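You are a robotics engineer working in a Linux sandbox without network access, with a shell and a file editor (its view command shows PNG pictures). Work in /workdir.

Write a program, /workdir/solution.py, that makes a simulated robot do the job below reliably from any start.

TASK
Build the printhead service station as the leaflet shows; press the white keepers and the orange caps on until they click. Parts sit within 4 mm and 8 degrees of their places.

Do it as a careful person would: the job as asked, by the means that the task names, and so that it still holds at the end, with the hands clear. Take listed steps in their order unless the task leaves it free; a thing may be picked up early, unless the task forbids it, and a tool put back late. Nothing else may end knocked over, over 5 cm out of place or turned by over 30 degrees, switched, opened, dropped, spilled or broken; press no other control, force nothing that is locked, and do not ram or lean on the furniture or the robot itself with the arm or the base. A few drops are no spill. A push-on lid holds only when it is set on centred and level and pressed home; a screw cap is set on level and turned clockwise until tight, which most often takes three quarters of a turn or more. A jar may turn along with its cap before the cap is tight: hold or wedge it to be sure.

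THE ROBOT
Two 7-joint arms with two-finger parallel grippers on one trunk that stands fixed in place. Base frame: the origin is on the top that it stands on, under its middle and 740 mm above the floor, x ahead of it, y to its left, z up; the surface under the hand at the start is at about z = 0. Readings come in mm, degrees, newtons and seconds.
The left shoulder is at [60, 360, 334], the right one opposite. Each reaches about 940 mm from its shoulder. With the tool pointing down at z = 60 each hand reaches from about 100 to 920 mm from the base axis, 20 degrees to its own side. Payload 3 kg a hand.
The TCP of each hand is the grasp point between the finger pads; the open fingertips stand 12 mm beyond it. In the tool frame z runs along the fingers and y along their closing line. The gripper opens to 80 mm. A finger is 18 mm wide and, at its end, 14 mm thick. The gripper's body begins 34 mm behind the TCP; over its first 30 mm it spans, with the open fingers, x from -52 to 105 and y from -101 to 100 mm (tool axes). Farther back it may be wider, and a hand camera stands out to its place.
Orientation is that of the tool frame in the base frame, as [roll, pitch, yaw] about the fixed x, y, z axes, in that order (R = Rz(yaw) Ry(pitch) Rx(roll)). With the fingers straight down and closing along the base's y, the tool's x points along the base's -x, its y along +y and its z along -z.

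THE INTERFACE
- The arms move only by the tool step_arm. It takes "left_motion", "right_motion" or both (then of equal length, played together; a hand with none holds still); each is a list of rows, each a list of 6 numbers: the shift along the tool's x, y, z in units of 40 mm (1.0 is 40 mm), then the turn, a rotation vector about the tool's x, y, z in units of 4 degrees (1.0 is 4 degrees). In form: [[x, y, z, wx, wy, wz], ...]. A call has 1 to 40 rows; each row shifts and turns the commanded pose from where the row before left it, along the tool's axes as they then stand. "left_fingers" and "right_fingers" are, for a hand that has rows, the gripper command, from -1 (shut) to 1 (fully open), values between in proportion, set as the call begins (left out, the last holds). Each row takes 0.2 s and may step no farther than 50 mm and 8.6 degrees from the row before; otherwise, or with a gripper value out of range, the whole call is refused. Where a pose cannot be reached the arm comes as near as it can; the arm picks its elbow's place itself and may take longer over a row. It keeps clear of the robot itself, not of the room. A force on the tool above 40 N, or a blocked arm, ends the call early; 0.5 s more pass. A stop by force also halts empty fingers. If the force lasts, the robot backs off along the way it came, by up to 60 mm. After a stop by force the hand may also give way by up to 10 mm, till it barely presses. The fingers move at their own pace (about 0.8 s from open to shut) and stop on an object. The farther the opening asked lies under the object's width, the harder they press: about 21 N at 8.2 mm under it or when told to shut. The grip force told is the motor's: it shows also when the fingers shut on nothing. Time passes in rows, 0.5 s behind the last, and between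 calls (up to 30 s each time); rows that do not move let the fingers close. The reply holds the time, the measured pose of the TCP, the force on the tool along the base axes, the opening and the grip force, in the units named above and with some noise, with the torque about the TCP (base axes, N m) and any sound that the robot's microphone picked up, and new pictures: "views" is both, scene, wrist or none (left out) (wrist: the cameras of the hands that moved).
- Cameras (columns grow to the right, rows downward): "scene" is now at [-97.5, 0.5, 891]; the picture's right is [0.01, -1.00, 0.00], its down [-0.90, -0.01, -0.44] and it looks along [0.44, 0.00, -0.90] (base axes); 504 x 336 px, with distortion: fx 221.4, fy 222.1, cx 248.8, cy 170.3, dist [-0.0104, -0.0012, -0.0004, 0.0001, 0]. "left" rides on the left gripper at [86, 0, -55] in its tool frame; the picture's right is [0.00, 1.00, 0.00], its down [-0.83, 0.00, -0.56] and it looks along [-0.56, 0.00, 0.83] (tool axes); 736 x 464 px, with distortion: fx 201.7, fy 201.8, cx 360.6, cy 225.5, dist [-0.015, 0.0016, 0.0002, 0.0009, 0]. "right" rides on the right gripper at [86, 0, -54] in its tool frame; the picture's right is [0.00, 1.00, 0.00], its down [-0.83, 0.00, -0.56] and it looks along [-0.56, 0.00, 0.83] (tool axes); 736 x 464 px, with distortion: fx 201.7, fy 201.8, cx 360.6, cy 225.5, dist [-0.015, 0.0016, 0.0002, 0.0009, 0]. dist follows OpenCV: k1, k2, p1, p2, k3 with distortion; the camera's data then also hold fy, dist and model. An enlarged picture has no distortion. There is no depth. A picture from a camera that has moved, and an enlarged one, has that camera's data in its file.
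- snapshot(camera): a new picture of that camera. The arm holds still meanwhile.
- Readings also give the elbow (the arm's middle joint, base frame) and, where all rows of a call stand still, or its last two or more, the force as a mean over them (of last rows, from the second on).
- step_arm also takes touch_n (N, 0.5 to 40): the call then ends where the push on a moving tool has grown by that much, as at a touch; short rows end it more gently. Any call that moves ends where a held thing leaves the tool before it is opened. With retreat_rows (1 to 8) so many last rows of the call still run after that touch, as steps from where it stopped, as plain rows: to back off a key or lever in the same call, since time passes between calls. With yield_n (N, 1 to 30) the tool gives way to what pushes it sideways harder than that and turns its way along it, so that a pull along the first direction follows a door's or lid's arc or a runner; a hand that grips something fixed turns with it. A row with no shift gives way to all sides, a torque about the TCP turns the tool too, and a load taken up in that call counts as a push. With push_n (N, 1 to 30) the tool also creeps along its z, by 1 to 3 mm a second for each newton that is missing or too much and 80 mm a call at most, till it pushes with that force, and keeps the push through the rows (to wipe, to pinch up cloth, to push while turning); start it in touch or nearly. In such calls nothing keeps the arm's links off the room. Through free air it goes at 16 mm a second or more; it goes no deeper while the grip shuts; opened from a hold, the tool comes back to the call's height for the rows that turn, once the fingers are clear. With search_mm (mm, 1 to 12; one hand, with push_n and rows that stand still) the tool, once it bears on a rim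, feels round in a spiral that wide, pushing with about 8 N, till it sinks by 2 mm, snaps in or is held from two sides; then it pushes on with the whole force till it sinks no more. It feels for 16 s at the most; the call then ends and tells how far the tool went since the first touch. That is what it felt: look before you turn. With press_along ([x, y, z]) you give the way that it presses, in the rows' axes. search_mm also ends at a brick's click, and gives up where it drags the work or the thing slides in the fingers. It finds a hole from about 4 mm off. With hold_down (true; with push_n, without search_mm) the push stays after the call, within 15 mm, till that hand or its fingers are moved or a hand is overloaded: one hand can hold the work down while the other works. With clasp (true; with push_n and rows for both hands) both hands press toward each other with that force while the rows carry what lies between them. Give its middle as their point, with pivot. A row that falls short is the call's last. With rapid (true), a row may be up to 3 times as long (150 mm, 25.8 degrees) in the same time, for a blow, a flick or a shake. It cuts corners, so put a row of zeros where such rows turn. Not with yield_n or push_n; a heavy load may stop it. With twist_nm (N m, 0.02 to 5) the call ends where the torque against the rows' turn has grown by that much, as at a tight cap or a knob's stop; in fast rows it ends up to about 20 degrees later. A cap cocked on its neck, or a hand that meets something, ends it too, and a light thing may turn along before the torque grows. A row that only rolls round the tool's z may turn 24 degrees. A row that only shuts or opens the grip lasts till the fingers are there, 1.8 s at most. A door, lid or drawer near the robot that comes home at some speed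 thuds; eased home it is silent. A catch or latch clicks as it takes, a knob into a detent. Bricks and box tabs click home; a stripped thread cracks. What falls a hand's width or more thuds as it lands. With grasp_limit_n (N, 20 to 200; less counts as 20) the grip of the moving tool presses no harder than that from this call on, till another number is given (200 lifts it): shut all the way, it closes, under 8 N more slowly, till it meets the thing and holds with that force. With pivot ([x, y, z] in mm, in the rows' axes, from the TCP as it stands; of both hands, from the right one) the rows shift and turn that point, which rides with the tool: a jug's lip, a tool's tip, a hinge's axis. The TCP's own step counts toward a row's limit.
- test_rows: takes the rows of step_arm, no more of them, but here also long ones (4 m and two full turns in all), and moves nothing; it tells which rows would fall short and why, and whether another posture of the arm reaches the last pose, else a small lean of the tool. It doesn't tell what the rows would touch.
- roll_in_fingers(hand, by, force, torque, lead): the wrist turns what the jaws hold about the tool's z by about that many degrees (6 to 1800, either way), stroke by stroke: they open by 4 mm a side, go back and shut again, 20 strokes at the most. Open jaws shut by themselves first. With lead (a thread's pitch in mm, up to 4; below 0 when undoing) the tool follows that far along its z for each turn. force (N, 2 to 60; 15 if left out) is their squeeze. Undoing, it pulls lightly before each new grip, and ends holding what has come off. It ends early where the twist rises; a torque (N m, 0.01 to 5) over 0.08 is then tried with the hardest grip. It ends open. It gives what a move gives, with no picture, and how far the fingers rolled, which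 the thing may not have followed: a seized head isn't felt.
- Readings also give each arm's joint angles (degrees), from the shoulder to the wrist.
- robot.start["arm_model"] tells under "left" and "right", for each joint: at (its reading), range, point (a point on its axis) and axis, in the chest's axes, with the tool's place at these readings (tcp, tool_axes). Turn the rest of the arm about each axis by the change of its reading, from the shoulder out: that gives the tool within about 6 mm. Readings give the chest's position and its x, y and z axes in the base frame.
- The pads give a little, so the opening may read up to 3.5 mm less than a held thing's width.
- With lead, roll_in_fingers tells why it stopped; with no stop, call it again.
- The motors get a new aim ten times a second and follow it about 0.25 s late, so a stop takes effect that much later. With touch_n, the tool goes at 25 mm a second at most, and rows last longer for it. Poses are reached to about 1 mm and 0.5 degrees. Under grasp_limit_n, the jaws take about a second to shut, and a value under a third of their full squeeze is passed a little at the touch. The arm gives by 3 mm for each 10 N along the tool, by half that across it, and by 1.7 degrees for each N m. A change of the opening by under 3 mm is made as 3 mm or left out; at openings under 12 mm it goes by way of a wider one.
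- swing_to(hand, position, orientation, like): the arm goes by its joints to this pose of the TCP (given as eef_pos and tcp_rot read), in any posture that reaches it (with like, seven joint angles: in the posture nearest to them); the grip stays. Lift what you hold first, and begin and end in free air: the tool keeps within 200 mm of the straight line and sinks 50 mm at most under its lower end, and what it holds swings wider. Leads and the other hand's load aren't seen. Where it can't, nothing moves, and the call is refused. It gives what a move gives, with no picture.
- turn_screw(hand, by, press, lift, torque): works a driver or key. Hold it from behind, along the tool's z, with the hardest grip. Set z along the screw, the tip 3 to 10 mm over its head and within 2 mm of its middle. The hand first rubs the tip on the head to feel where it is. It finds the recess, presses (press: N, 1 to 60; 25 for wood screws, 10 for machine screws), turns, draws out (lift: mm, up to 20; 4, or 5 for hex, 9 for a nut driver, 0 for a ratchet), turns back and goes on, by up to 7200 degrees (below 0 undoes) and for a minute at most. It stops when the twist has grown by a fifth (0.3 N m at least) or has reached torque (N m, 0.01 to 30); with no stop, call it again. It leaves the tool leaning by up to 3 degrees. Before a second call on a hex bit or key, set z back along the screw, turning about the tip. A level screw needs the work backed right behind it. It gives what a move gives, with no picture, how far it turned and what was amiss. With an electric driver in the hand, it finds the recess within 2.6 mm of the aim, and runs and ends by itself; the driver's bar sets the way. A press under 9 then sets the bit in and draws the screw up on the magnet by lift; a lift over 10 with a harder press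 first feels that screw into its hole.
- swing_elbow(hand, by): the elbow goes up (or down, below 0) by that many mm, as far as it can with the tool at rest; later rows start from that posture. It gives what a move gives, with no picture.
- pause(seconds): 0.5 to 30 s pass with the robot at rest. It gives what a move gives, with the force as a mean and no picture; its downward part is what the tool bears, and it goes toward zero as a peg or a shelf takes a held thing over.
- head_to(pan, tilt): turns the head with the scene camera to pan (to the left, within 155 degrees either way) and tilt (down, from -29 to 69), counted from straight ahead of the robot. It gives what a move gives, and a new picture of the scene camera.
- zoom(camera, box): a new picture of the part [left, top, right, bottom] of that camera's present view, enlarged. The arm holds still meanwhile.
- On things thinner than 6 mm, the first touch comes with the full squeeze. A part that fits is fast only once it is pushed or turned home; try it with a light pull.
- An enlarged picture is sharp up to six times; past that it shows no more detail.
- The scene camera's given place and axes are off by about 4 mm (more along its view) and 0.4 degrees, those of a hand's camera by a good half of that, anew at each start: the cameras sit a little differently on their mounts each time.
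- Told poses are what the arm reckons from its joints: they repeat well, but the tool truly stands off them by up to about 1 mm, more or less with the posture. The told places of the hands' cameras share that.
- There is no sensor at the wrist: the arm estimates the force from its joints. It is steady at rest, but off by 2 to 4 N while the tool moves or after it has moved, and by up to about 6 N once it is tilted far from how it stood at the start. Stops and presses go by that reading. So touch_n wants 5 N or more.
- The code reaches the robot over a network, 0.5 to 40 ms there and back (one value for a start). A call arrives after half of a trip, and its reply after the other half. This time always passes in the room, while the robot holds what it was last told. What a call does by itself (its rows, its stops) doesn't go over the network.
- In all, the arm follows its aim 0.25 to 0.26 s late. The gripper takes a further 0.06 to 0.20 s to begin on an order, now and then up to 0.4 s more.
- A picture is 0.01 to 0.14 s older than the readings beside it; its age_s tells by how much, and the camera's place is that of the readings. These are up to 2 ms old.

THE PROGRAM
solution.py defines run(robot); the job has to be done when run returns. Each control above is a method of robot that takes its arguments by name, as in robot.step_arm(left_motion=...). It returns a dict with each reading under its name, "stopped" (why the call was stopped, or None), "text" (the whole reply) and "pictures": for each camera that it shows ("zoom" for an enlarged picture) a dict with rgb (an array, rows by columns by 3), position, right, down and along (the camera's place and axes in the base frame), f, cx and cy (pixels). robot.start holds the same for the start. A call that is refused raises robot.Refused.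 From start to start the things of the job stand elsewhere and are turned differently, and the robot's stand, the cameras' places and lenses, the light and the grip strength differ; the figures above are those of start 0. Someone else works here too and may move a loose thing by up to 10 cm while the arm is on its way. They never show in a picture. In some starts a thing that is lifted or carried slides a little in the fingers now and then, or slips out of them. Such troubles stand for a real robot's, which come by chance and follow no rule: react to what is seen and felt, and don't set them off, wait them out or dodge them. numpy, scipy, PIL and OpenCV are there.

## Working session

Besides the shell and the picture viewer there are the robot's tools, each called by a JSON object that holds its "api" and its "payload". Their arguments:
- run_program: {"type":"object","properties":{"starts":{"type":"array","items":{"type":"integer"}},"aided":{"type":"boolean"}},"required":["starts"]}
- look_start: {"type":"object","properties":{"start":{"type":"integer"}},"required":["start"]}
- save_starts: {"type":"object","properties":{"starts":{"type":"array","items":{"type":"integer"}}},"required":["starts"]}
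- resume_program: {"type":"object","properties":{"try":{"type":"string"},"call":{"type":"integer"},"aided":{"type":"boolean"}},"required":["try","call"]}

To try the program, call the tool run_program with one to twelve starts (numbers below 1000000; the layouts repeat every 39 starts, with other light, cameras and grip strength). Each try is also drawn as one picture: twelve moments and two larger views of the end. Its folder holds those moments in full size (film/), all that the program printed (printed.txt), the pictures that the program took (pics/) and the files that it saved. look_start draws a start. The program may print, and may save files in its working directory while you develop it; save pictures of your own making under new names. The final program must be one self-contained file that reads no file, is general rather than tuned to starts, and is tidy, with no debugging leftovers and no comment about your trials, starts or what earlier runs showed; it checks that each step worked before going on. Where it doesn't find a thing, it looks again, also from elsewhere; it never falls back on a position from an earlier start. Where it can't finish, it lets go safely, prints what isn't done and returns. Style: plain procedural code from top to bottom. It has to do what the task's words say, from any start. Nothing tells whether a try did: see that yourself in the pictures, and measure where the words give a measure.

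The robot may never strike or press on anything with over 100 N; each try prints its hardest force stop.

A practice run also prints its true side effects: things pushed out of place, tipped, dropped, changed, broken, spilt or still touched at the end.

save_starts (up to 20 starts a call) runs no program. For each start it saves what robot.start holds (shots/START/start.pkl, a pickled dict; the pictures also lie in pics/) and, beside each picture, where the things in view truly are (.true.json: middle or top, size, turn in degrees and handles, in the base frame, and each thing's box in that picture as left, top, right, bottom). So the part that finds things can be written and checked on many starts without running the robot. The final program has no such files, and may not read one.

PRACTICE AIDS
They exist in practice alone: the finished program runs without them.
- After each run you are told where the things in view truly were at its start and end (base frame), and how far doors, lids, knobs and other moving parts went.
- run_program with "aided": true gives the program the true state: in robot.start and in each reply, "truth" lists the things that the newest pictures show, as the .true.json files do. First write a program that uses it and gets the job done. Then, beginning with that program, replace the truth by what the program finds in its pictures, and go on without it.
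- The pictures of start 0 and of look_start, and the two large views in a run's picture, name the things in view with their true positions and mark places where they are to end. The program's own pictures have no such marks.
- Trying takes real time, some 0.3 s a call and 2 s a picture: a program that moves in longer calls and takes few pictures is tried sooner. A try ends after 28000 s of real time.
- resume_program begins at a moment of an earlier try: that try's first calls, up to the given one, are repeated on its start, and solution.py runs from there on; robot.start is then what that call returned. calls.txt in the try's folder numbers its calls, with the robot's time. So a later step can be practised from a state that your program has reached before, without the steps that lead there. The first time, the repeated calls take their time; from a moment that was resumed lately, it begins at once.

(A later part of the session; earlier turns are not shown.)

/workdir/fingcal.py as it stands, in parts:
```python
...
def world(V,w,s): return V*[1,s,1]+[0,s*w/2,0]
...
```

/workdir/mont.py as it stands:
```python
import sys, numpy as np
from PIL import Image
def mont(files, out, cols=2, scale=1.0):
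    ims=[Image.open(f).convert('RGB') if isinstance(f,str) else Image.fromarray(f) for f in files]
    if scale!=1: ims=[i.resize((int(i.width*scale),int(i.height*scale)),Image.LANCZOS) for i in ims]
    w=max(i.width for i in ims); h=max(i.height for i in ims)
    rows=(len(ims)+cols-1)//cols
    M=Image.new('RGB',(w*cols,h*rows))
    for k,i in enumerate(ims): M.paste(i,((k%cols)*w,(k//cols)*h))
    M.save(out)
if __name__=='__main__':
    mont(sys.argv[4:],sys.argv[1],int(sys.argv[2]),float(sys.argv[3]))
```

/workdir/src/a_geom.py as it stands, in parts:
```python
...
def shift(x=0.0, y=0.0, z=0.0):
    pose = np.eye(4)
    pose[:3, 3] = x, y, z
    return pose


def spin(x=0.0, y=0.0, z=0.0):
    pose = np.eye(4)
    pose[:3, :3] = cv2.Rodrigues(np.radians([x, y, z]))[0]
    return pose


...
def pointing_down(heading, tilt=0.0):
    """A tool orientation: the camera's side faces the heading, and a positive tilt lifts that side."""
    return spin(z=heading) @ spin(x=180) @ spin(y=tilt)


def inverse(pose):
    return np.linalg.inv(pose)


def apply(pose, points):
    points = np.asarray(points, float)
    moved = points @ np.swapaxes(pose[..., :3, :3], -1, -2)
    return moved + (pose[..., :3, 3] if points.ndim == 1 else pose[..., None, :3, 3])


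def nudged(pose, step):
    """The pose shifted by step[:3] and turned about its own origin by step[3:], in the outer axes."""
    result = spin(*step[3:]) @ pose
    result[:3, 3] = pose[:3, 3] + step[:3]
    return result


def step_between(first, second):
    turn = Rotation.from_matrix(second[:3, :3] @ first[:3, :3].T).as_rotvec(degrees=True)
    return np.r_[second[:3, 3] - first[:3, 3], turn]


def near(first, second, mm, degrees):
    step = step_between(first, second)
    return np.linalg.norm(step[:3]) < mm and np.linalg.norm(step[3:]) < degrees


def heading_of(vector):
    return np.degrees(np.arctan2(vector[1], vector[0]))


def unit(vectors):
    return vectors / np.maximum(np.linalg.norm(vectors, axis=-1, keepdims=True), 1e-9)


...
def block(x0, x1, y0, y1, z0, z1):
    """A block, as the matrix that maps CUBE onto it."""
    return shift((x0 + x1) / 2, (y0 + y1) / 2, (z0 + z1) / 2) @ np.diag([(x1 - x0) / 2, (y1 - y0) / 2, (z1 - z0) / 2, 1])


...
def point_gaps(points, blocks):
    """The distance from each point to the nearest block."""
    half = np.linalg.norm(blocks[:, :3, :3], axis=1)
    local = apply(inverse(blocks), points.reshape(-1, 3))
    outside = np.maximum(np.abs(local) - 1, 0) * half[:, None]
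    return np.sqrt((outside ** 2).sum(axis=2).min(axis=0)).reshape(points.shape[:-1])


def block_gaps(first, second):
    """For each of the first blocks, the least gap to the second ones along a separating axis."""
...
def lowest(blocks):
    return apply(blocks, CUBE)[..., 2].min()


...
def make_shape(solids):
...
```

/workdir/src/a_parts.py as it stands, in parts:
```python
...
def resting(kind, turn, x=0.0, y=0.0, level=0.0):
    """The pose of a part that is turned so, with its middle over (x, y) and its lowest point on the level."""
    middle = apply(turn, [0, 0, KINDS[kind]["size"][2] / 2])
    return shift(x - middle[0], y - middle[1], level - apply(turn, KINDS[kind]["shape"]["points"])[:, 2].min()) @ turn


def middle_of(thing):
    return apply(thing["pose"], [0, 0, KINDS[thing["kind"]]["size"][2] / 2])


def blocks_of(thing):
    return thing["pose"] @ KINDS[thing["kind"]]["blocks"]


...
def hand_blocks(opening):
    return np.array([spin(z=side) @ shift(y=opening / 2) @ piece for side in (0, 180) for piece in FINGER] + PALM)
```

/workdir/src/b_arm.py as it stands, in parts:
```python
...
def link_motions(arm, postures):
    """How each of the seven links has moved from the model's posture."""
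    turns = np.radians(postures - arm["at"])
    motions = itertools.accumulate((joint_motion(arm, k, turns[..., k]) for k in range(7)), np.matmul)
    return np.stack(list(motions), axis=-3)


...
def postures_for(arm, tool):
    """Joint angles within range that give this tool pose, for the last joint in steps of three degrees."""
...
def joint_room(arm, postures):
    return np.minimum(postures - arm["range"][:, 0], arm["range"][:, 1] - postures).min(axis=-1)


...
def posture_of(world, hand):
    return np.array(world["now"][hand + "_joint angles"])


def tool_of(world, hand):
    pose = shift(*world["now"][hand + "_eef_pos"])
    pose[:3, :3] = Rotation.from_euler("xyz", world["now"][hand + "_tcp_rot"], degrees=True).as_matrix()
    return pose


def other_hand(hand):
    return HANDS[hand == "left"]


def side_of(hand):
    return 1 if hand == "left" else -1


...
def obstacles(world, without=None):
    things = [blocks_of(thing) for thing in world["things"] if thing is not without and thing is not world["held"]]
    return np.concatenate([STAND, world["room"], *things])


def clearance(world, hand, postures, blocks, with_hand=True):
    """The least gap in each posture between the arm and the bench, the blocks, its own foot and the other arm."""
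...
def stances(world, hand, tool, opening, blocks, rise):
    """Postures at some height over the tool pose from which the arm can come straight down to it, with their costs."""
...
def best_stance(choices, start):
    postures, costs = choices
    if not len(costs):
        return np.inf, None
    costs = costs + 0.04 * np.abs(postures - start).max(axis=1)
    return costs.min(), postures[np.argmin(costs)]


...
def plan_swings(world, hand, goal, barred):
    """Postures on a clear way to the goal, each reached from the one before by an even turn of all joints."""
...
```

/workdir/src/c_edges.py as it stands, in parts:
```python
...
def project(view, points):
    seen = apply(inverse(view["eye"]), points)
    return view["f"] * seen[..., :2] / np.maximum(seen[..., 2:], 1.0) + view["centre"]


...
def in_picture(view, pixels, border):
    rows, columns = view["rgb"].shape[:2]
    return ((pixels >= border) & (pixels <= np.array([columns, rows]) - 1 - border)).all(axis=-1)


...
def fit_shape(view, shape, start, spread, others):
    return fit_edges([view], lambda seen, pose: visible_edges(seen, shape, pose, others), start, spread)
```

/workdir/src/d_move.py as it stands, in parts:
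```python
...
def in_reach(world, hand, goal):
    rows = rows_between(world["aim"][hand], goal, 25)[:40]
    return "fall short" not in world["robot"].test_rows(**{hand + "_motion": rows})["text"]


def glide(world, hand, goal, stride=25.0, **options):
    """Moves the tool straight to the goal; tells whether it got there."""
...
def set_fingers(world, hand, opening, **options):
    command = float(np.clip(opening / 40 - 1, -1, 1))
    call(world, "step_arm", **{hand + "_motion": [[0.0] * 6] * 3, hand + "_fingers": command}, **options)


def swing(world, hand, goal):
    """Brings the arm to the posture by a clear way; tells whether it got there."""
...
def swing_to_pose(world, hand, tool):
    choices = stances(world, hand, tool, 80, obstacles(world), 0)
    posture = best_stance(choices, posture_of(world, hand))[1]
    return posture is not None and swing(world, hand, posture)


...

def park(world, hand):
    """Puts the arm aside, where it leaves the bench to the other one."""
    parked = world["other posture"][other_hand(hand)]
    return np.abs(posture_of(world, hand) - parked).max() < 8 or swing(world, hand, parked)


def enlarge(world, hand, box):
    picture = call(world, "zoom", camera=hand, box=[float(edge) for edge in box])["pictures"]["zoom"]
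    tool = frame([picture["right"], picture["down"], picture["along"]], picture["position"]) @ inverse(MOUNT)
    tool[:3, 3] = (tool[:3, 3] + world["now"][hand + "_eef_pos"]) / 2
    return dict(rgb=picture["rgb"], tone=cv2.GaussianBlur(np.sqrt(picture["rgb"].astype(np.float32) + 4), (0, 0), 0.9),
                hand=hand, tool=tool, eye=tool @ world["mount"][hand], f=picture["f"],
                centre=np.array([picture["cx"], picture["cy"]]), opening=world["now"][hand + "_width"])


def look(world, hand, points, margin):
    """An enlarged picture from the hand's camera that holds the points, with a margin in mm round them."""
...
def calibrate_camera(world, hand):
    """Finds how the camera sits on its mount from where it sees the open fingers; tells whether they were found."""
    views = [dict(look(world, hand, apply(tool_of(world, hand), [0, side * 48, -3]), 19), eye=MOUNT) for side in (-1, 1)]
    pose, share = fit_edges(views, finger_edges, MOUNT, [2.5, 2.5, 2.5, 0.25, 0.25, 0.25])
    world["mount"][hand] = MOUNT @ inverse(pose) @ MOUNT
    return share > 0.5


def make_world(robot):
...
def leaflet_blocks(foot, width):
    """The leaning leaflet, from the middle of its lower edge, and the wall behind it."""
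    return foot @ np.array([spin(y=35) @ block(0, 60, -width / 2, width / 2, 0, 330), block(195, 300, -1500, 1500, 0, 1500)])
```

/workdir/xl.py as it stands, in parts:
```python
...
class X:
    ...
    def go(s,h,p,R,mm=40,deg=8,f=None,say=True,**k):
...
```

```bash
cd /workdir; cat > src/f_plan.py <<'E'


# ---------------------------------------------------------------- choosing grasps and places

HOVER = 65.0
TILTS = (0, 12, -12, 24, -24, 36, -32, 42)
APPROACH_PLAY, RELEASE_PLAY = 10.0, 4.0


def grasps(thing):
    """Ways to take the part where it rests, as (cost, tool pose, width)."""
    kind, pose = KINDS[thing["kind"]], thing["pose"]
    blocks = blocks_of(thing)
    hold = apply(pose, [0, 0, kind["hold"] if pose[2, 2] > 0.9 else 0.62 * kind["size"][2]])
    if pose[2, 2] <= 0.9:
        hold[2] = max(middle_of(thing)[2], apply(blocks, CUBE)[..., 2].max() - 8)
    if kind["round"] and abs(pose[2, 2]) > 0.9:
        closings = [(heading, 0) for heading in np.arange(0, 360, 22.5)]
    else:
        closings = [(heading_of(pose[:, k]) + side, k) for k in range(3) for side in (-90, 90)
                    if abs(pose[2, k]) < 0.3 and kind["size"][k] < 70]
    for (heading, k), tilt in itertools.product(closings, TILTS):
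        centre = hold + (middle_of(thing) - hold) @ pose[:3, k] * pose[:3, k]
        tool = shift(*centre) @ pointing_down(heading, tilt) @ shift(z=-6)
        tool[2, 3] += max(0, lowest(blocks) + 1 - lowest(tool @ FINGER[0]))
        if block_gaps(tool @ np.array(PALM), blocks).min() > 1:
            yield 1.2 * abs(tilt) + 20 * (k == 2), tool, kind["size"][k]


def set_downs(kind, grip):
    """For a part held so: the quarter turns that it would still lack once set down, with the tool's tilt for that."""
    for axis, sign in itertools.product(range(3), (1, -1)):
        up = sign * grip[:3, axis]
        exact = np.degrees(np.arctan2(up[0], -up[2]))
        tilt = np.clip(exact, min(TILTS), max(TILTS))
        if abs(up[1]) < 0.2 and abs(exact - tilt) < 19 and (axis == 2 or not KINDS[kind]["round"] or axis == np.argmin(np.abs(grip[1, :2]))):
            yield (1 - sign if axis == 2 else 1), tilt


def free_spots(world, hand, without=None):
    """A few places on the bench, far from other things, easy for the hand to reach and not far from the chassis."""
    spots = np.array([(x, y, 8) for x in range(200, 481, 20) for y in range(-440, 441, 20)], float)
    room = point_gaps(spots, obstacles(world, without))
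    shoulder = np.linalg.norm(spots[:, :2] - world["arms"][hand]["point"][1, :2], axis=1)
    costs = (np.maximum(100 - room, 0) + 0.4 * np.maximum(np.abs(shoulder - 470) - 60, 0)
             + 0.1 * np.linalg.norm(spots - world["things"][0]["pose"][:3, 3], axis=1))
    chosen = []
    for k in np.argsort(costs):
        if room[k] > 45 and all(np.linalg.norm(spots[k] - spot) > 90 for spot in chosen):
            chosen.append(spots[k])
    return [spot[:2] for spot in chosen[:4]]


def seat_goals(world, kind, seat):
    turns = np.arange(0, 360, 22.5) if KINDS[kind]["round"] else (0, 180)
    return [world["things"][0]["pose"] @ seat @ spin(z=turn) for turn in turns]


def cached_stances(world, cache, hand, tool, opening, blocks):
    key = hand, opening, (tool.round(1) + 0.0).tobytes()
    if key not in cache:
        cache[key] = stances(world, hand, tool, opening, blocks, HOVER)
    return cache[key]


def plan_release(world, hand, thing, grip, width, start, seat, turns_left, cache):
    """The best way to put down a part held so: in its seat, or else on the bench with at most so many turns to go."""
    blocks, best = obstacles(world, thing), dict(cost=np.inf)
    if seat is not None:
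        groups = [[goal @ inverse(grip) for goal in seat_goals(world, thing["kind"], seat)]]
    else:
        turns = [pointing_down(heading, tilt) for left, tilt in set_downs(thing["kind"], grip) if left == turns_left
                 for heading in range(0, 360, 30)]
        groups = [[resting(thing["kind"], turn @ grip, *spot) @ inverse(grip) for turn in turns]
                  for spot in free_spots(world, hand, thing)]
    for rank, tools in enumerate(groups):
        for tool in tools:
            if seat is None:
                tool[2, 3] += np.clip(0.8 - lowest(tool @ hand_blocks(width)), 0, 2.5)
                if block_gaps((tool @ grip) @ KINDS[thing["kind"]]["blocks"], blocks).min() < 20:
                    continue
            cost, posture = best_stance(cached_stances(world, cache, hand, tool, width + RELEASE_PLAY, blocks), start)
            if cost + 6 * rank < best["cost"]:
                best = dict(cost=cost + 6 * rank, release=tool, release_posture=posture, seated=seat is not None)
        if best["cost"] < 45 + 6 * rank:
            break
    return best


def plan_transfer(world, thing, seat):
    """The best grasp of the part and its release: into the seat if that can be done, or else to a better rest."""
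    blocks, cache = obstacles(world, thing), {}
    options = sorted(grasps(thing), key=lambda option: option[0])
    tiers = [(seat, None)] * int(thing["pose"][2, 2] > 0.9) + [(None, left) for left in range(3)]
    for target, turns_left in tiers:
        best, picks = dict(cost=np.inf), []
        for (extra, tool, width), hand in itertools.product(options, HANDS):
            grip = inverse(tool) @ thing["pose"]
            if picks and extra > min(pick["cost"] for pick in picks) + (25 if target is not None else -10):
                break
            if target is not None or turns_left in dict(set_downs(thing["kind"], grip)):
                cost, posture = best_stance(cached_stances(world, cache, hand, tool, width + APPROACH_PLAY, blocks), posture_of(world, hand))
                if posture is not None and not any(hand == other and near(tool, failed, 15, 10) for other, failed in thing["failed"]):
                    picks.append(dict(cost=cost + extra, hand=hand, tool=tool, width=width, grip=grip, posture=posture))
        for pick in sorted(picks, key=lambda pick: pick["cost"]):
            if pick["cost"] + 15 > best["cost"] or (target is None and np.isfinite(best["cost"])):
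                break
            release = plan_release(world, pick["hand"], thing, pick["grip"], pick["width"], pick["posture"], target, turns_left, cache)
            if pick["cost"] + release["cost"] < best["cost"]:
                best = {**pick, **release, "cost": pick["cost"] + release["cost"]}
        if np.isfinite(best["cost"]):
            return best
    return None
E
cat > devlib.py <<'E'
# offline helpers (development only)
import pickle,sys,glob,time,json
sys.path.insert(0,'/workdir')
for _f in sorted(glob.glob('/workdir/src/*.py')): exec(compile(open(_f).read(),_f,'exec'))
from mont import mont
np.set_printoptions(suppress=True,linewidth=170,precision=2)
exec(open('/workdir/devtruth.py').read())
E
cat > devtruth.py <<'E'
NAMES={'station chassis':'chassis','waste ink pad':'pad','spittoon hood':'hood','nozzle wiper':'wiper','cap sled':'sled','post keeper':'keeper','nozzle cap':'cap','sled spring':'spring'}
def truth_thing(t):
    k=NAMES[t['name']]
    turn=spin(z=t['yaw']+180)@spin(y=90) if t['tilt']>45 else spin(z=t['yaw'])
    return dict(kind=k,pose=resting(k,turn,*t['centre'][:2]),failed=[],seat=None,sure=True)
def truth_room(T):
    room=[]
    for t in T:
        P=shift(*t['centre'][:2])@spin(z=t['yaw'])
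        if t['name']=='leaflet': room+=list(leaflet_blocks(P@spin(z=90)@shift(-96),420))
        elif t['name'] not in NAMES: L,W,H=t['size']; room.append(P@block(-L/2,L/2,-W/2,W/2,0,H))
    return np.array(room)
def truth_things(T):
    return sorted([truth_thing(t) for t in T if t['name'] in NAMES],key=lambda t:t['kind']!='chassis')
E
cat > tmp/plan_all.py <<'E'
exec(open('/workdir/devlib.py').read())
class R: pass
def load(s):
    T={}
    for f in glob.glob(f'shots/{s}/pics/*.true.json'):
        for t in json.load(open(f))['things']: T[t['name'],tuple(t['centre'])]=t
    r=R(); r.start=pickle.load(open(f'shots/{s}/start.pkl','rb')); w=make_world(r); w['things']=truth_things(T.values()); w['room']=truth_room(T.values())
    for h in HANDS: w['now'][h+'_joint angles']=w['other posture'][other_hand(h)]
    return w
def tilt(T): return int(round(np.degrees(np.arcsin(T[2,0]))))
for s in map(int,sys.argv[1:]):
    w=load(s); out=[]; t0=time.time()
    for kind,seat in STEPS:
        c=[t for t in w['things'] if t['kind']==kind and t['seat'] is None]
        if not c: continue
        th=c[0]; o=kind+':'
        for _ in range(5):
            p=plan_transfer(w,th,seat)
            if p is None: o+='NONE%s'%th['pose'][:2,3].round(); break
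            h=p['hand']; r1=plan_swings(w,h,p['posture'],[]); w['now'][h+'_joint angles']=p['posture']; w['held']=th
            r2=plan_swings(w,h,p['release_posture'],[]); w['held']=None; w['now'][h+'_joint angles']=p['release_posture']
            o+='[%s %d/%d c%d %s%s]'%(h[0],tilt(p['tool']),tilt(p['release']),p['cost'],len(r1) if r1 else 'X',len(r2) if r2 else 'X')
            P=p['release']@p['grip']
            if p['seated']: th['pose']=P; th['seat']=seat; break
            k=np.argmax(np.abs(P[2,:3])); up=P[:3,k]*np.sign(P[2,k]); ax=np.cross(up,[0,0,1])
            P2=nudged(P,np.r_[0,0,0,np.degrees(np.arcsin(np.linalg.norm(ax)))*unit(ax)]); P2[:3,3]=0
            th['pose']=resting(kind,P2,*middle_of(dict(kind=kind,pose=P))[:2])
        else: o+='LOOP'
        out.append(o)
    print(s,round(time.time()-t0),' '.join(out),flush=True)
E
(python3 tmp/plan_all.py 0 7 21 23 > tmp/p1.txt 2>&1 &) ; python3 tmp/plan_all.py 2 10 16 18 > tmp/p2.txt 2>&1; sleep 5; cat tmp/p1.txt tmp/p2.txt
```

```text
0 58 pad:[r 0/0 c46 21] hood:[r 0/0 c49 22] wiper:[r 0/0 c39 22] wiper:[l 0/0 c50 11] sled:[r -24/-24 c78 21] keeper:[l 0/0 c45 11] keeper:[r 0/0 c55 21] cap:[l 0/0 c28 11][l -32/42 c86 22][r 0/0 c40 11] cap:[l 42/-32 c94 11][r 0/0 c38 11] cap:[l 0/0 c69 XX][r -32/42 c103 22][r 0/0 c40 21] cap:[l 0/0 c35 22][l 0/0 c23 11][l 0/0 c23 11][l 0/0 c23 11][l 0/0 c23 11]LOOP
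7 84 pad:[r 0/0 c49 21] hood:[l 0/0 c31 11] spring:[l 0/0 c36 11] spring:[r 0/0 c72 12] wiper:[r 0/0 c46 21] wiper:[l 0/0 c50 11] sled:[l 0/0 c44 12] keeper:[l 0/0 c48 21] keeper:[l 0/0 c59 12] cap:[l -12/-12 c51 21][l 0/0 c23 11][l 42/-32 c99 22][l 0/0 c43 21] cap:[l -32/42 c75 22][l 0/0 c49 22] cap:[l 0/0 c25 21][r -32/42 c90 22][r 0/0 c28 21][r 0/0 c26 11][r 0/0 c26 11]LOOP cap:[r 0/0 c26 11][r 0/0 c26 11][r 0/0 c26 11][r 0/0 c26 11][r 0/0 c26 11]LOOP
2 41 pad:[r 0/0 c66 12] hood:[r 0/0 c29 11] wiper:[r -12/-12 c82 32] wiper:[r 0/0 c50 11] sled:[l 0/0 c36 11] keeper:[l -12/-12 c70 22] keeper:[l 0/0 c46 11] cap:[l 0/0 c37 12][r 0/0 c26 12][r -32/42 c72 21][l 0/0 c42 21] cap:[r -32/42 c87 33][l 0/0 c42 11] cap:[l -32/42 c70 22][l 0/0 c40 21] cap:[r -32/42 c117 22][l 0/0 c40 11]
10 78 pad:[r 0/0 c67 22] hood:[r 0/0 c57 11] spring:[r 0/0 c40 11] spring:[r 0/0 c39 11] wiper:[r 0/0 c54 11] wiper:[r 0/0 c21 11][r 0/0 c18 11][r 0/0 c18 11][r 0/0 c18 11][r 0/0 c18 11]LOOP sled:[r 0/0 c33 11] keeper:[r 0/0 c50 11] keeper:[r 0/0 c49 11] cap:[r 0/0 c28 11][l -32/42 c79 33][l 0/0 c51 21] cap:[l -32/42 c70 11][r 0/0 c50 11] cap:[r -32/42 c78 23][r 0/0 c41 21] cap:[l -32/42 c75 22][r 0/0 c44 11]
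16 61 pad:[r 0/0 c38 21] hood:[r -24/-24 c71 21] spring:[r 0/0 c37 12] spring:[l 0/0 c38 21] wiper:[r 0/0 c34 11] wiper:[r 0/0 c52 11] sled:[l 0/0 c32 11] keeper:[r -12/-12 c73 32] keeper:[l 0/0 c42 11] cap:[l -32/42 c75 22][l 0/0 c43 21] cap:[l 42/-32 c94 12][l 0/0 c42 21] cap:[r 0/0 c38 12][r -32/42 c71 21][l 0/0 c43 11] cap:[l -12/-12 c61 22][l 0/0 c23 21][l 0/0 c22 11][l 0/0 c22 11][l 0/0 c22 11]LOOP
18 57 pad:[l 0/0 c49 11] hood:[r -12/-12 c71 22] spring:[r 0/0 c41 12] wiper:[r 0/0 c54 11] wiper:[r 0/0 c62 12] sled:[r 0/0 c50 32] keeper:[r 0/0 c50 22] keeper:[r 0/0 c68 22] cap:[r -32/42 c79 22][r 0/0 c46 22] cap:[r -32/42 c78 23][r 0/0 c45 22] cap:[l -32/42 c64 22][r 0/0 c45 22] cap:[l -32/42 c69 22][r 0/0 c45 21]
```

```bash
cd /workdir; sleep 30; cat tmp/p1.txt | cut -c1-700 | tail -2; cat > tmp/t.py <<'E'
import sys; sys.argv=['x']
exec(open('/workdir/tmp/plan_all.py').read())
def show(w,th):
    blocks=obstacles(w,th)
    for extra,tool,width in grasps(th):
        grip=inverse(tool)@th['pose']; sd=dict(set_downs(th['kind'],grip))
        if 0 in sd and abs(tilt(tool))>20:
            g=block_gaps(tool@hand_blocks(width+10),blocks)
            print(tilt(tool),round(heading_of(tool[:,0])),tool[:3,3],sd,g.min().round(1),lowest(tool@hand_blocks(width+10)).round(1),[(len(postures_for(w['arms'][h],tool)),round(best_stance(stances(w,h,tool,width+10,blocks,65),posture_of(w,h))[0],0)) for h in HANDS])
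w=load(0); caps=[t for t in w['things'] if t['kind']=='cap']
for th in caps: print(th['pose'][:3,3]); show(w,th)
th=caps[2]; 
for extra,tool,width in grasps(th):
    if abs(tilt(tool))<13: print(tilt(tool),round(heading_of(tool[:,0])),[best_stance(stances(w,h,tool,width+10,obstacles(w,th),65),posture_of(w,h)) for h in HANDS])
print(w['other posture'])
E
python3 tmp/t.py
```

```text
7 84 pad:[r 0/0 c49 21] hood:[l 0/0 c31 11] spring:[l 0/0 c36 11] spring:[r 0/0 c72 12] wiper:[r 0/0 c46 21] wiper:[l 0/0 c50 11] sled:[l 0/0 c44 12] keeper:[l 0/0 c48 21] keeper:[l 0/0 c59 12] cap:[l -12/-12 c51 21][l 0/0 c23 11][l 42/-32 c99 22][l 0/0 c43 21] cap:[l -32/42 c75 22][l 0/0 c49 22] cap:[l 0/0 c25 21][r -32/42 c90 22][r 0/0 c28 21][r 0/0 c26 11][r 0/0 c26 11]LOOP cap:[r 0/0 c26 11][r 0/0 c26 11][r 0/0 c26 11][r 0/0 c26 11][r 0/0 c26 11]LOOP
21 127 pad:[l -12/-12 c107 22] hood:[r 0/0 c33 21] spring:[r 0/0 c40 11] spring:[r -12/-12 c59 12] wiper:[r 0/0 c35 21] wiper:[r 0/0 c64 22] sled:[r -12/-12 c63 11] keeper:[r 0/0 c49 11] keeper:[r 0/0 c31 11][l 0/0 c22 11][l 0/0 c23 11][l 0/0 c23 11][l 0/0 c23 11]LOOP cap:[r -32/42 c77 21][r 0/0 c42 21] cap:[l 0/0 c26 11][r 42/-32 c92 12][r 0/0 c51 21] cap:[l -32/42 c74 12][l 0/0 c21 21][l 0/0 c19 11][l 0/0 c19 11][l 0/0 c19 11]LOOP cap:[l 0/0 c19 11][l 0/0 c19 11][l 0/0 c19 11][l 0/0 c19 11][l 0/0 c19 11]LOOP
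[ 308.67 -216.69    6.5 ]
-32 75 [ 312.38 -202.84   15.95] {1: np.float64(-32.0), 0: np.float64(42.0)} -5.7 1.0 [(137, inf), (40, inf)]
42 -105 [ 312.6  -202.04   15.94] {1: np.float64(42.0), 0: np.float64(-32.0)} 11.0 1.0 [(158, np.float64(24.0)), (62, np.float64(21.0))]
[346.53 -81.75   6.5 ]
-32 -44 [356.84 -91.71  15.95] {1: np.float64(-32.0), 0: np.float64(42.0)} -4.8 1.0 [(40, inf), (65, inf)]
42 136 [357.44 -92.29  15.94] {1: np.float64(42.0), 0: np.float64(-32.0)} 12.1 1.0 [(40, np.float64(19.0)), (64, np.float64(22.0))]
[  20.34 -196.63    6.5 ]
-32 -158 [   7.05 -202.     15.95] {1: np.float64(-32.0), 0: np.float64(42.0)} -40.5 1.0 [(29, inf), (52, inf)]
42 22 [   6.27 -202.31   15.94] {1: np.float64(41.99999999999999), 0: np.float64(-32.0)} -45.0 1.0 [(45, inf), (59, inf)]
[  98.02 -172.77    6.5 ]
-32 103 [  94.8  -158.8    15.95] {1: np.float64(-32.0), 0: np.float64(42.0)} -10.6 1.0 [(107, inf), (42, inf)]
42 -77 [  94.61 -157.98   15.94] {1: np.float64(42.0), 0: np.float64(-32.0)} 25.0 1.0 [(82, inf), (57, inf)]
0 -158 [(inf, None), (inf, None)]
12 -158 [(inf, None), (inf, None)]
-12 -158 [(inf, None), (inf, None)]
0 22 [(inf, None), (inf, None)]
12 22 [(inf, None), (inf, None)]
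-12 22 [(inf, None), (inf, None)]
0 112 [(np.float64(27.937074989851716), array([ 37.42,  47.89,  57.75, 119.84, -58.48,  47.39,  64.  ])), (inf, None)]
12 112 [(inf, None), (inf, None)]
-12 112 [(np.float64(28.364143212093268), array([-18.81, -52.36, 118.65, 125.13,  72.64,  36.97, -17.  ])), (np.float64(43.163093779509595), array([ -17.06,  -21.58,  114.02,  161.56, -141.11,  -26.8 ,  -53.  ]))]
0 -68 [(inf, None), (inf, None)]
12 -68 [(inf, None), (inf, None)]
-12 -68 [(inf, None), (inf, None)]
{'right': array([-19.74, -25.17,  -3.41, 144.74,  -1.67,  60.41,  -2.  ]), 'left': array([-19.71, -25.14,  -3.43, 144.71,  -1.67,  60.4 ,  -2.  ])}
```

```bash
cd /workdir; python3 - <<'E'
s=open('src/f_plan.py').read()
s=s.replace("tool[2, 3] += max(0, lowest(blocks) + 1 - lowest(tool @ FINGER[0]))","tool[2, 3] += max(lowest(blocks) + 1, hold[2] - 6) - lowest(tool @ FINGER[0])")
open('src/f_plan.py','w').write(s)
E
cat > tmp/t.py <<'E'
import sys; sys.argv=['x']
exec(open('/workdir/tmp/plan_all.py').read())
def detail(w,h,tool,op,blocks):
    o=''; arm=w['arms'][h]
    for rise in (0,35,65):
        Q=postures_for(arm,shift(z=rise)@tool)
        if len(Q):
            c=clearance(w,h,Q,blocks,False); c[joint_room(arm,Q)<1.5]=-99; o+=' %d:%.0f'%(rise,c.max())
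    return h[0]+o
w=load(0); th=[t for t in w['things'] if t['kind']=='cap'][2]
for extra,tool,width in grasps(th):
    if abs(tilt(tool))<25: print(tilt(tool),round(heading_of(tool[:,0])),block_gaps(tool@hand_blocks(width+10),obstacles(w,th)).min().round(1),detail(w,'right',tool,0,obstacles(w,th)))
for s,idx in ((21,(8,11,12)),(7,(11,12)),(10,(5,))):
  w=load(s); C=w['things'][0]['pose']; w['things']=w['things'][:1]
  for i,(kind,seat) in enumerate(STEPS):
    th=dict(kind=kind,pose=C@seat,failed=[],seat=seat)
    if i in idx:
        print(s,kind,th['pose'][:3,3]); B=obstacles(w)
        for extra,tool,width in grasps(th):
            g=block_gaps(tool@hand_blocks(width+4),B); g2=block_gaps(shift(z=65)@tool@hand_blocks(width+4),B)
            if g.min()>0 and (kind!='keeper' or abs(tilt(tool))<13): print('  ',tilt(tool),round(heading_of(tool[:,0])),g.min().round(1),g2.min().round(1),[detail(w,h,tool,0,B) for h in HANDS],[round(best_stance(stances(w,h,tool,width+4,B,65),posture_of(w,h))[0],0) for h in HANDS])
    w['things'].append(th)
E
python3 tmp/t.py | sed 's/np.float64//g'
```

```text
0 -158 -0.0 r 0:27 35:10 65:3
12 -158 -16.3 r 0:30 35:13 65:6
-12 -158 -28.1 r 0:26 35:9 65:2
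24 -158 -11.9 r 0:36 35:19 65:11
-24 -158 -36.2 r 0:19 35:11 65:3
0 22 -0.0 r 0:27 35:10 65:3
12 22 -28.1 r 0:26 35:9 65:2
-12 22 -16.3 r 0:30 35:13 65:6
24 22 -36.2 r 0:19 35:11 65:3
-24 22 -11.9 r 0:36 35:19 65:11
0 112 19.7 r 0:7 35:19 65:20
12 112 0.1 r 0:-17
-12 112 22.4 r 0:28 35:41 65:38
24 112 -19.5 r
-24 112 7.2 r 0:-7 35:-30 65:-99
0 -68 -0.0 r 0:7 35:7 65:2
12 -68 -8.5 r 0:28 35:21 65:21
-12 -68 -39.4 r 0:-17
24 -68 12.0 r 0:30 35:41 65:-99
-24 -68 -53.7 r
21 keeper [ 54.72 193.46  29.  ]
   12 45 1.0 27.9 ['l 0:41 35:42 65:28', 'r 0:31 35:26 65:28'] [(70.0), (55.0)]
   12 90 1.0 41.0 ['l 0:20 35:21 65:20', 'r 0:20 35:21 65:20'] [inf, (58.0)]
   0 135 0.5 14.0 ['l 0:36 35:5 65:16', 'r 0:10 35:0 65:1'] [inf, inf]
   12 135 1.0 25.1 ['l 0:44 35:45 65:44', 'r 0:38 35:32 65:28'] [(64.0), (48.0)]
   -12 -135 1.0 27.9 ['l 0:47 35:44 65:28', 'r 0:31 35:26 65:28'] [(70.0), (52.0)]
   0 -112 1.0 26.9 ['l 0:24 35:5 65:14', 'r 0:10 35:0 65:1'] [inf, inf]
   12 -112 1.0 23.3 ['l 0:-99', 'r 0:-31 35:-49 65:-49'] [inf, inf]
   -12 -112 1.0 36.1 ['l 0:46 35:55 65:26', 'r 0:27 35:24 65:24'] [(64.0), (44.0)]
   0 -90 1.0 42.2 ['l 0:21 35:5 65:16', 'r 0:10 35:0 65:1'] [inf, inf]
   12 -90 1.0 33.5 ['l', 'r 0:-28 35:-45 65:-46'] [inf, inf]
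   -12 -90 1.0 50.7 ['l 0:50 35:53 65:34', 'r 0:28 35:29 65:26'] [(65.0), (42.0)]
   0 -67 1.0 31.2 ['l 0:24 35:5 65:14', 'r 0:10 35:0 65:1'] [inf, inf]
   12 -67 1.0 23.3 ['l 0:-99', 'r 0:-16 35:-30 65:-31'] [inf, inf]
   -12 -67 1.0 38.3 ['l 0:52 35:56 65:51', 'r 0:31 35:36 65:34'] [(64.0), (40.0)]
   0 -45 1.0 14.0 ['l 0:36 35:5 65:16', 'r 0:10 35:0 65:1'] [inf, inf]
   -12 -45 1.0 25.1 ['l 0:51 35:46 65:48', 'r 0:38 35:32 65:28'] [(62.0), (41.0)]
21 cap [ 91.73 182.85  29.  ]
   12 164 2.0 15.7 ['l 0:43 35:37 65:40', 'r 0:41 35:33 65:29'] [(55.0), (38.0)]
   24 164 2.0 24.5 ['l 0:54 35:48', 'r 0:54 35:48 65:50'] [inf, (31.0)]
   36 164 2.0 32.9 ['l 0:53 35:43 65:31', 'r 0:53 35:59 65:60'] [(60.0), (35.0)]
   42 164 2.0 36.8 ['l 0:40 35:61 65:57', 'r 0:40 35:65 65:64'] [(61.0), (45.0)]
   -12 -16 2.0 15.7 ['l 0:43 35:37 65:40', 'r 0:41 35:33 65:29'] [(55.0), (37.0)]
   -24 -16 2.0 24.5 ['l 0:54 35:48', 'r 0:54 35:48 65:50'] [inf, (32.0)]
   -32 -16 2.0 30.2 ['l 0:61 35:-99 65:-99', 'r 0:61 35:56 65:57'] [inf, (37.0)]
21 cap [ 73.46 188.09  29.  ]
   24 164 0.7 17.0 ['l 0:41 35:34 65:36', 'r 0:41 35:34 65:36'] [inf, (76.0)]
   36 164 2.0 22.3 ['l 0:52 35:-99 65:-99', 'r 0:52 35:45 65:45'] [inf, (38.0)]
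   42 164 1.1 24.9 ['l 0:41 35:46 65:45', 'r 0:41 35:50 65:49'] [(86.0), (65.0)]
   -24 -16 0.7 17.0 ['l 0:41 35:34 65:36', 'r 0:41 35:34 65:36'] [inf, (76.0)]
   -32 -16 2.0 20.5 ['l 0:48 35:-99', 'r 0:48 35:41 65:42'] [inf, (37.0)]
7 cap [128.73 -78.85  29.  ]
   12 -164 2.0 38.7 ['l 0:59 35:63 65:68', 'r 0:69 35:92 65:78'] [(40.0), (49.0)]
   24 -164 2.0 38.1 ['l 0:77 35:107 65:111', 'r 0:77 35:79 65:88'] [(31.0), (36.0)]
   36 -164 2.0 37.9 ['l 0:53 35:88 65:118', 'r 0:53 35:88 65:116'] [(35.0), (40.0)]
   42 -164 2.0 38.0 ['l 0:40 35:75 65:105', 'r 0:40 35:75 65:105'] [(45.0), (46.0)]
   -12 16 2.0 38.7 ['l 0:69 35:92 65:95', 'r 0:69 35:92 65:78'] [(39.0), (52.0)]
   -24 16 2.0 38.1 ['l 0:77 35:107 65:116', 'r 0:77 35:79 65:88'] [(33.0), (40.0)]
   -32 16 2.0 37.9 ['l 0:61 35:96 65:126', 'r 0:61 35:96 65:104'] [(38.0), (42.0)]
7 cap [110.46 -84.09  29.  ]
   24 -164 0.7 35.0 ['l 0:71 35:88 65:93', 'r 0:71 35:69 65:78'] [(74.0), (81.0)]
   36 -164 2.0 35.0 ['l 0:54 35:88 65:117', 'r 0:54 35:88 65:102'] [(39.0), (42.0)]
   42 -164 1.1 35.0 ['l 0:41 35:75 65:105', 'r 0:41 35:75 65:105'] [(65.0), (71.0)]
   -24 16 0.7 35.0 ['l 0:71 35:99 65:103', 'r 0:71 35:69 65:78'] [(76.0), (84.0)]
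   -32 16 2.0 35.0 ['l 0:61 35:94 65:117', 'r 0:61 35:88 65:93'] [(38.0), (43.0)]
10 wiper [131.68  11.62   3.  ]
   -12 -22 0.5 29.2 ['l 0:35 35:66 65:75', 'r 0:35 35:66 65:75'] [(56.0), (57.0)]
```

```bash
cd /workdir; python3 - <<'E'
s=open('src/f_plan.py').read()
s=s.replace("TILTS = (0, 12, -12, 24, -24, 36, -32, 42)","TILTS = (0, 8, -8, 16, -16, 24, -24, 34, -32, 42)")
a=s.index('def seat_goals')
s=s[:a]+'''def settled(kind, pose):
    """Where a part comes to rest that is let go on the bench nearly level."""
    k = np.argmax(np.abs(pose[2, :3]))
    tipping = np.cross(pose[:3, k] * np.sign(pose[2, k]), [0, 0, 1])
    turn = spin(*np.degrees(np.arcsin(np.linalg.norm(tipping))) * unit(tipping)) @ shift(*-pose[:3, 3]) @ pose
    return resting(kind, turn, *middle_of(dict(kind=kind, pose=pose))[:2])


def priced(world, hand, tool, opening, blocks, start):
    """The cost and the posture of hovering over the tool pose."""
    key = hand, opening, (tool.round(1) + 0.0).tobytes()
    if key not in world["stances"]:
        world["stances"][key] = stances(world, hand, tool, opening, blocks, HOVER)
    return best_stance(world["stances"][key], start)


def plan_seating(world, thing, seat, hold, start):
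    """The best way to bring a part that is held so into its seat."""
    blocks, best = obstacles(world, thing), None
    for turn in np.arange(0, 360, 22.5) if KINDS[thing["kind"]]["round"] else (0, 180):
        goal = seat @ spin(z=turn)
        tool = world["things"][0]["pose"] @ goal @ inverse(hold["grip"])
        cost, posture = priced(world, hold["hand"], tool, hold["width"] + RELEASE_PLAY, blocks, start)
        if posture is not None and (best is None or cost < best["cost"]):
            best = dict(cost=cost, tool=tool, posture=posture, goal=goal)
    return best


def plan_set_down(world, thing, seat, hold, start, turns_left):
    """A way to put a part that is held so on the bench, so many turns from upright, where the next move can take it."""
    blocks, kind, grip = obstacles(world, thing), thing["kind"], hold["grip"]
    turns = [pointing_down(heading, tilt) for left, tilt in set_downs(kind, grip) if left == turns_left for heading in range(0, 360, 30)]
    for spot in free_spots(world, hold["hand"], thing):
        options = []
        for turn in turns:
            tool = resting(kind, turn @ grip, *spot) @ inverse(grip)
            tool[2, 3] += np.clip(0.8 - lowest(tool @ hand_blocks(hold["width"])), 0, 2.5)
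            cost, posture = priced(world, hold["hand"], tool, hold["width"] + APPROACH_PLAY, blocks, start)
            if posture is not None and block_gaps(tool @ grip @ KINDS[kind]["blocks"], blocks).min() > 20:
                options.append(dict(cost=cost, tool=tool, posture=posture, goal=None))
        for option in sorted(options, key=lambda option: option["cost"])[:4]:
            later = dict(thing, pose=settled(kind, option["tool"] @ grip), failed=[])
            future = dict(world, things=[later if other is thing else other for other in world["things"]], held=None)
            if seat is None or plan_move(future, later, seat, turns_left - 1):
                return option
    return None


def plan_release(world, thing, seat, hold, start, turns_left):
    """The release of a held part: in its seat for turns_left below zero, or else on the bench."""
    if turns_left < 0:
        return plan_seating(world, thing, seat, hold, start)
    return plan_set_down(world, thing, seat, hold, start, turns_left)


def plan_move(world, thing, seat, turns_left):
    """The best grasp and release that take the part to its seat, or to a rest with so many turns to go."""
    if turns_left < 0 and thing["pose"][2, 2] < 0.9:
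        return None
    blocks, best = obstacles(world, thing), None
    for extra, group in itertools.groupby(sorted(grasps(thing), key=lambda grasp: grasp[0]), key=lambda grasp: grasp[0]):
        picks = []
        if best and extra + 35 > best[0]:
            break
        for (_, tool, width), hand in itertools.product(group, HANDS):
            hold = dict(hand=hand, width=width, grip=inverse(tool) @ thing["pose"], tool=tool)
            tried = any(hand == other and near(tool, failed, 15, 6) for other, failed in thing["failed"])
            if not tried and (turns_left < 0 or turns_left in dict(set_downs(thing["kind"], hold["grip"]))):
                cost, hold["posture"] = priced(world, hand, tool, width + APPROACH_PLAY, blocks, posture_of(world, hand))
                if hold["posture"] is not None:
                    picks.append((cost + extra + 8 * (not is_parked(world, other_hand(hand))), hold))
        for cost, hold in sorted(picks, key=lambda pick: pick[0])[:None if turns_left < 0 else 2]:
            if best and cost + (15 if turns_left < 0 else 35) > best[0]:
                break
            release = plan_release(world, thing, seat, hold, hold["posture"], turns_left)
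            if release and (best is None or cost + release["cost"] < best[0]):
                best = cost + release["cost"], hold, release
    return best and best[1:]


def plan_transfer(world, thing, seat):
    world["stances"] = {}
    return next(filter(None, (plan_move(world, thing, seat, turns_left) for turns_left in (-1, 0, 1, 2))), None)
'''
open('src/f_plan.py','w').write(s)
s=open('src/d_move.py').read()
a=s.index('def park('); b=s.index('def enlarge')
s=s[:a]+'''def is_parked(world, hand):
    return np.abs(posture_of(world, hand) - world["other posture"][other_hand(hand)]).max() < 8


def park(world, hand):
    """Puts the arm aside, where it leaves the bench to the other one."""
    return is_parked(world, hand) or swing(world, hand, world["other posture"][other_hand(hand)])


'''+s[b:]
open('src/d_move.py','w').write(s)
s=open('tmp/plan_all.py').read()
a=s.index("            h=p['hand']"); b=s.index("        else: o+='LOOP'")
s=s[:a]+'''            p,r=p; h=p['hand']; oh=other_hand(h); w['now'][oh+'_joint angles']=w['other posture'][h]
            r1=plan_swings(w,h,p['posture'],[]); w['now'][h+'_joint angles']=p['posture']; w['held']=th
            r2=plan_swings(w,h,r['posture'],[]); w['held']=None; w['now'][h+'_joint angles']=r['posture']
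            o+='[%s %d/%d c%d %s%s]'%(h[0],tilt(p['tool']),tilt(r['tool']),r['cost'],len(r1) if r1 else 'X',len(r2) if r2 else 'X')
            P=r['tool']@p['grip']
            if r['goal'] is not None: th['pose']=P; th['seat']=seat; break
            th['pose']=settled(kind,P)
'''+s[b:]
open('tmp/plan_all.py','w').write(s)
E
cat > src/g_job.py <<'E'


# ---------------------------------------------------------------- the job

ON_BENCH = [3, 3, 0.1, 0.03, 0.03, 5]
IN_HAND = [1.5, 0.15, 1.5, 0.3, 3, 0.3]
LEADS = dict(pad=14.2, hood=28, spring=36.2, wiper=9.2, sled=16.2, keeper=10.2, cap=5)


def hand_shape(opening):
    return make_shape(apply(hand_blocks(opening)[:7], CUBE))


def blockers(world, view, without):
    """What may hide parts of a thing in the view: the hand, what it holds and the things round about."""
    others = [(hand_shape(view["opening"]), view["tool"])]
    for thing in world["things"]:
        if not any(thing is other for other in without) and in_picture(view, project(view, middle_of(thing)), -300):
            others.append((KINDS[thing["kind"]]["shape"], thing["pose"]))
    return others


def spread_of(thing, spread):
    return np.array(spread) * ([1, 1, 1, 1, 1, 0.01] if KINDS[thing["kind"]]["round"] and abs(thing["pose"][2, 2]) > 0.9 else 1)


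def refit(world, view, thing):
    pose, share = fit_shape(view, KINDS[thing["kind"]]["shape"], thing["pose"], spread_of(thing, ON_BENCH), blockers(world, view, [thing]))
    note("refit", thing["kind"], step_between(thing["pose"], pose), round(share, 2))
    if share > 0.45:
        thing["pose"] = settled(thing["kind"], pose)
    return share > 0.45


def station_of(world):
    return [thing for thing in world["things"] if thing["seat"] is not None]


def place_station(world, pose):
    for thing in station_of(world):
        thing["pose"] = pose @ thing["seat"]


def refit_station(world, view):
    station = station_of(world)
    shape = make_shape([apply(thing["seat"], solid) for thing in station for solid in KINDS[thing["kind"]]["shape"]["solids"]])
    pose, share = fit_shape(view, shape, station[0]["pose"], [2, 2, 0.1, 0.03, 0.03, 1], blockers(world, view, station))
    note("station", step_between(station[0]["pose"], pose), round(share, 2))
    if share > 0.4:
        place_station(world, shift(*pose[:2, 3]) @ spin(z=heading_of(pose[:, 0])))
    return share > 0.4


def refit_grip(world, view, thing, hold):
    inside = dict(view, eye=world["mount"][hold["hand"]])
    pose, share = fit_shape(inside, KINDS[thing["kind"]]["shape"], hold["grip"], IN_HAND, [(hand_shape(view["opening"]), shift())])
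    note("grip", step_between(hold["grip"], pose), round(share, 2))
    return pose, share


def corners_of(thing):
    return apply(blocks_of(thing), CUBE).reshape(-1, 3)


def line_up(world, hand, tool):
    """Takes out what the arm's friction leaves between its aim and the tool pose."""
    return nudged(world["aim"][hand], step_between(tool_of(world, hand), tool) * [1, 1, 0, 1, 1, 1])


def take(world, thing, seat, hold, release):
    hand = hold["hand"]
    if not (park(world, other_hand(hand)) and swing(world, hand, hold["posture"])):
        return False
    if not refit(world, look(world, hand, corners_of(thing), 12), thing):
        return False
    tool = thing["pose"] @ inverse(hold["grip"])
    if not in_reach(world, hand, tool):
        note("not in reach")
        return False
    set_fingers(world, hand, hold["width"] + APPROACH_PLAY)
    glide(world, hand, shift(z=HOVER - 20) @ tool)
    if not glide(world, hand, tool, 5, touch_n=7):
        return False
    set_fingers(world, hand, 0)
    hold["grip"] = inverse(tool_of(world, hand)) @ thing["pose"]
    hold["grip"][1, 3] = 0
    note("took", step_between(tool, tool_of(world, hand)), hold["width"], world["now"][hand + "_width"])
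    world["held"] = thing
    glide(world, hand, shift(z=HOVER) @ tool)
    return True


def put(world, thing, seat, hold, release):
    hand, kind = hold["hand"], thing["kind"]
    if not swing(world, hand, release["posture"]):
        return False
    thing["pose"] = tool_of(world, hand) @ hold["grip"]
    if release["goal"] is None:
        refit_grip(world, look(world, hand, corners_of(thing), 8), thing, hold)
        glide(world, hand, shift(z=10) @ release["tool"])
        glide(world, hand, release["tool"], 2, touch_n=6)
        thing["pose"] = settled(kind, tool_of(world, hand) @ hold["grip"])
        set_fingers(world, hand, hold["width"] + APPROACH_PLAY)
    else:
        view = look(world, hand, np.r_[corners_of(thing), corners_of(dict(thing, pose=world["things"][0]["pose"] @ seat))], 22)
        refit_station(world, view)
        refit_grip(world, view, thing, hold)
        tool = world["things"][0]["pose"] @ release["goal"] @ inverse(hold["grip"])
        glide(world, hand, shift(z=LEADS[kind] + 5) @ tool)
        note("above", step_between(shift(z=LEADS[kind] + 5) @ tool, tool_of(world, hand)))
        aim = line_up(world, hand, tool)
        glide(world, hand, shift(z=-3) @ aim, 2)
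        note("lined", step_between(shift(z=LEADS[kind] + 2) @ tool, tool_of(world, hand)))
        glide(world, hand, shift(z=-LEADS[kind] - 9) @ aim, 2, touch_n=7)
        note("down", step_between(tool, tool_of(world, hand)))
        if kind in ("keeper", "cap"):
            glide(world, hand, shift(z=-12) @ world["aim"][hand], 1, touch_n=16)
            note("press", step_between(tool, tool_of(world, hand)))
            glide(world, hand, shift(z=-15) @ world["aim"][hand], 1, touch_n=30)
            note("press", step_between(tool, tool_of(world, hand)))
        set_fingers(world, hand, hold["width"] + RELEASE_PLAY)
        thing["seat"] = seat
        place_station(world, world["things"][0]["pose"])
    world["held"] = None
    glide(world, hand, shift(z=HOVER) @ world["aim"][hand], 15)
    look(world, hand, corners_of(thing), 15)
    return True


def run(robot):
    world = make_world(robot)
    for hand in HANDS:
        arm = world["arms"][hand]
        glide(world, hand, link_motions(arm, world["other posture"][other_hand(hand)])[6] @ arm["tool"], 35, **{hand + "_fingers": 1.0})
    for hand in HANDS:
        park(world, hand)
    survey(world)
    for hand in HANDS:
        park(world, other_hand(hand))
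        for spot in free_spots(world, hand):
            if swing_to_pose(world, hand, shift(spot[0] - 20, spot[1], 110) @ pointing_down(180, 25)) and calibrate_camera(world, hand):
                break
    for kind, seat in STEPS:
        thing = next(thing for thing in world["things"] if thing["kind"] == kind and thing["seat"] is None)
        for _ in range(5):
            plan = plan_transfer(world, thing, seat)
            note("PLAN", kind, plan and (plan[0]["hand"], plan[1]["goal"] is not None))
            if not plan or not take(world, thing, seat, *plan) or not put(world, thing, seat, *plan):
                note("FAILED")
                return
            if thing["seat"] is not None:
                break
    for hand in HANDS:
        park(world, hand)
E
cat > src/e_find.py <<'E'


# ---------------------------------------------------------------- finding things


def survey_views(world, hand, x, y):
    park(world, other_hand(hand))
    if not swing_to_pose(world, hand, shift(x, y, 400) @ pointing_down(180, 20)):
        return []
    return [enlarge(world, hand, [218, top, 518, top + 189]) for top in (5, 100)]
E
cat > devtail.py <<'E'

# ===== development harness =====
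import pickle,time
np.set_printoptions(suppress=True,linewidth=200,precision=2)
_log=open('log.txt','w'); _n=[0]; _t0=time.time(); _W={}
def note(*a): print('   ',*a,file=_log,flush=True)
_call=call
def call(world,method,**k):
    _W['w']=world
    try: r=_call(world,method,**k)
    except world['robot'].Refused as e: print('REFUSED',method,e,file=_log,flush=True); raise
    h=k.get('hand') or k.get('camera') or ('left' if 'left_motion' in k else 'right'); n=world['now']
    extra=[l[:150] for l in r['text'].split('\n') if not l.startswith(('left_','right_','chest','head ','time_s','left joints','right joints','hardest press'))]
    opts={a:b for a,b in k.items() if not a.endswith('motion') and a not in ('hand','position','orientation','like','box','camera')}
    if method!='zoom': print('%5.0f %6.1f'%(time.time()-_t0,n['time_s']),method[:5],h[0],opts or '',n[h+'_eef_pos'],'F',n[h+'_force'],'w',n[h+'_width'],np.round(n[h+'_joint angles']).astype(int) if method=='swing_to' else '',*extra,file=_log,flush=True)
    if 'truth' in r: _W['truth']=r['truth']
    return r
_enlarge=enlarge
def enlarge(world,hand,box):
    v=_enlarge(world,hand,box); _n[0]+=1
    d={k:x for k,x in v.items() if k not in ('tone','rgb')}; d['png']=cv2.imencode('.png',v['rgb'])[1]; d['truth']=_W.get('truth'); d['time']=world['now']['time_s']
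    d['things']=[{k:x for k,x in t.items() if k!='failed'} for t in world['things']]; d['held']=next((i for i,t in enumerate(world['things']) if t is world['held']),None); d['room']=world['room']
    d['posture']={h:posture_of(world,h) for h in HANDS}
    pickle.dump(d,open('v%03d.pkl'%_n[0],'wb')); note('view',_n[0]); v['truth']=d['truth']
    return v
E
cat > devaid.py <<'E'
exec(open('/workdir/devtruth.py').read())
def survey(world):
    T={}
    for hand in HANDS:
        for y in (400,120):
            for v in survey_views(world,hand,340,y*side_of(hand)):
                for t in v['truth']: T[t['name'],tuple(t['centre'])]=t
    for t in world['robot'].start['truth']: T[t['name'],tuple(t['centre'])]=t
    world['things']=truth_things(T.values()); world['things'][0]['seat']=shift(); world['room']=truth_room(T.values())
    pickle.dump(list(T.values()),open('truth.pkl','wb'))
E
cat > build.sh <<'E'
#!/bin/bash
# build.sh [extra dev files...] -> solution.py
cd /workdir; cat src/*.py "$@" > solution.py; python3 -m py_compile solution.py
E
chmod +x build.sh; ./build.sh devtail.py devaid.py
(python3 tmp/plan_all.py 7 21 10 16 > tmp/p1.txt 2>&1 &)
```

```text
(no output)
```

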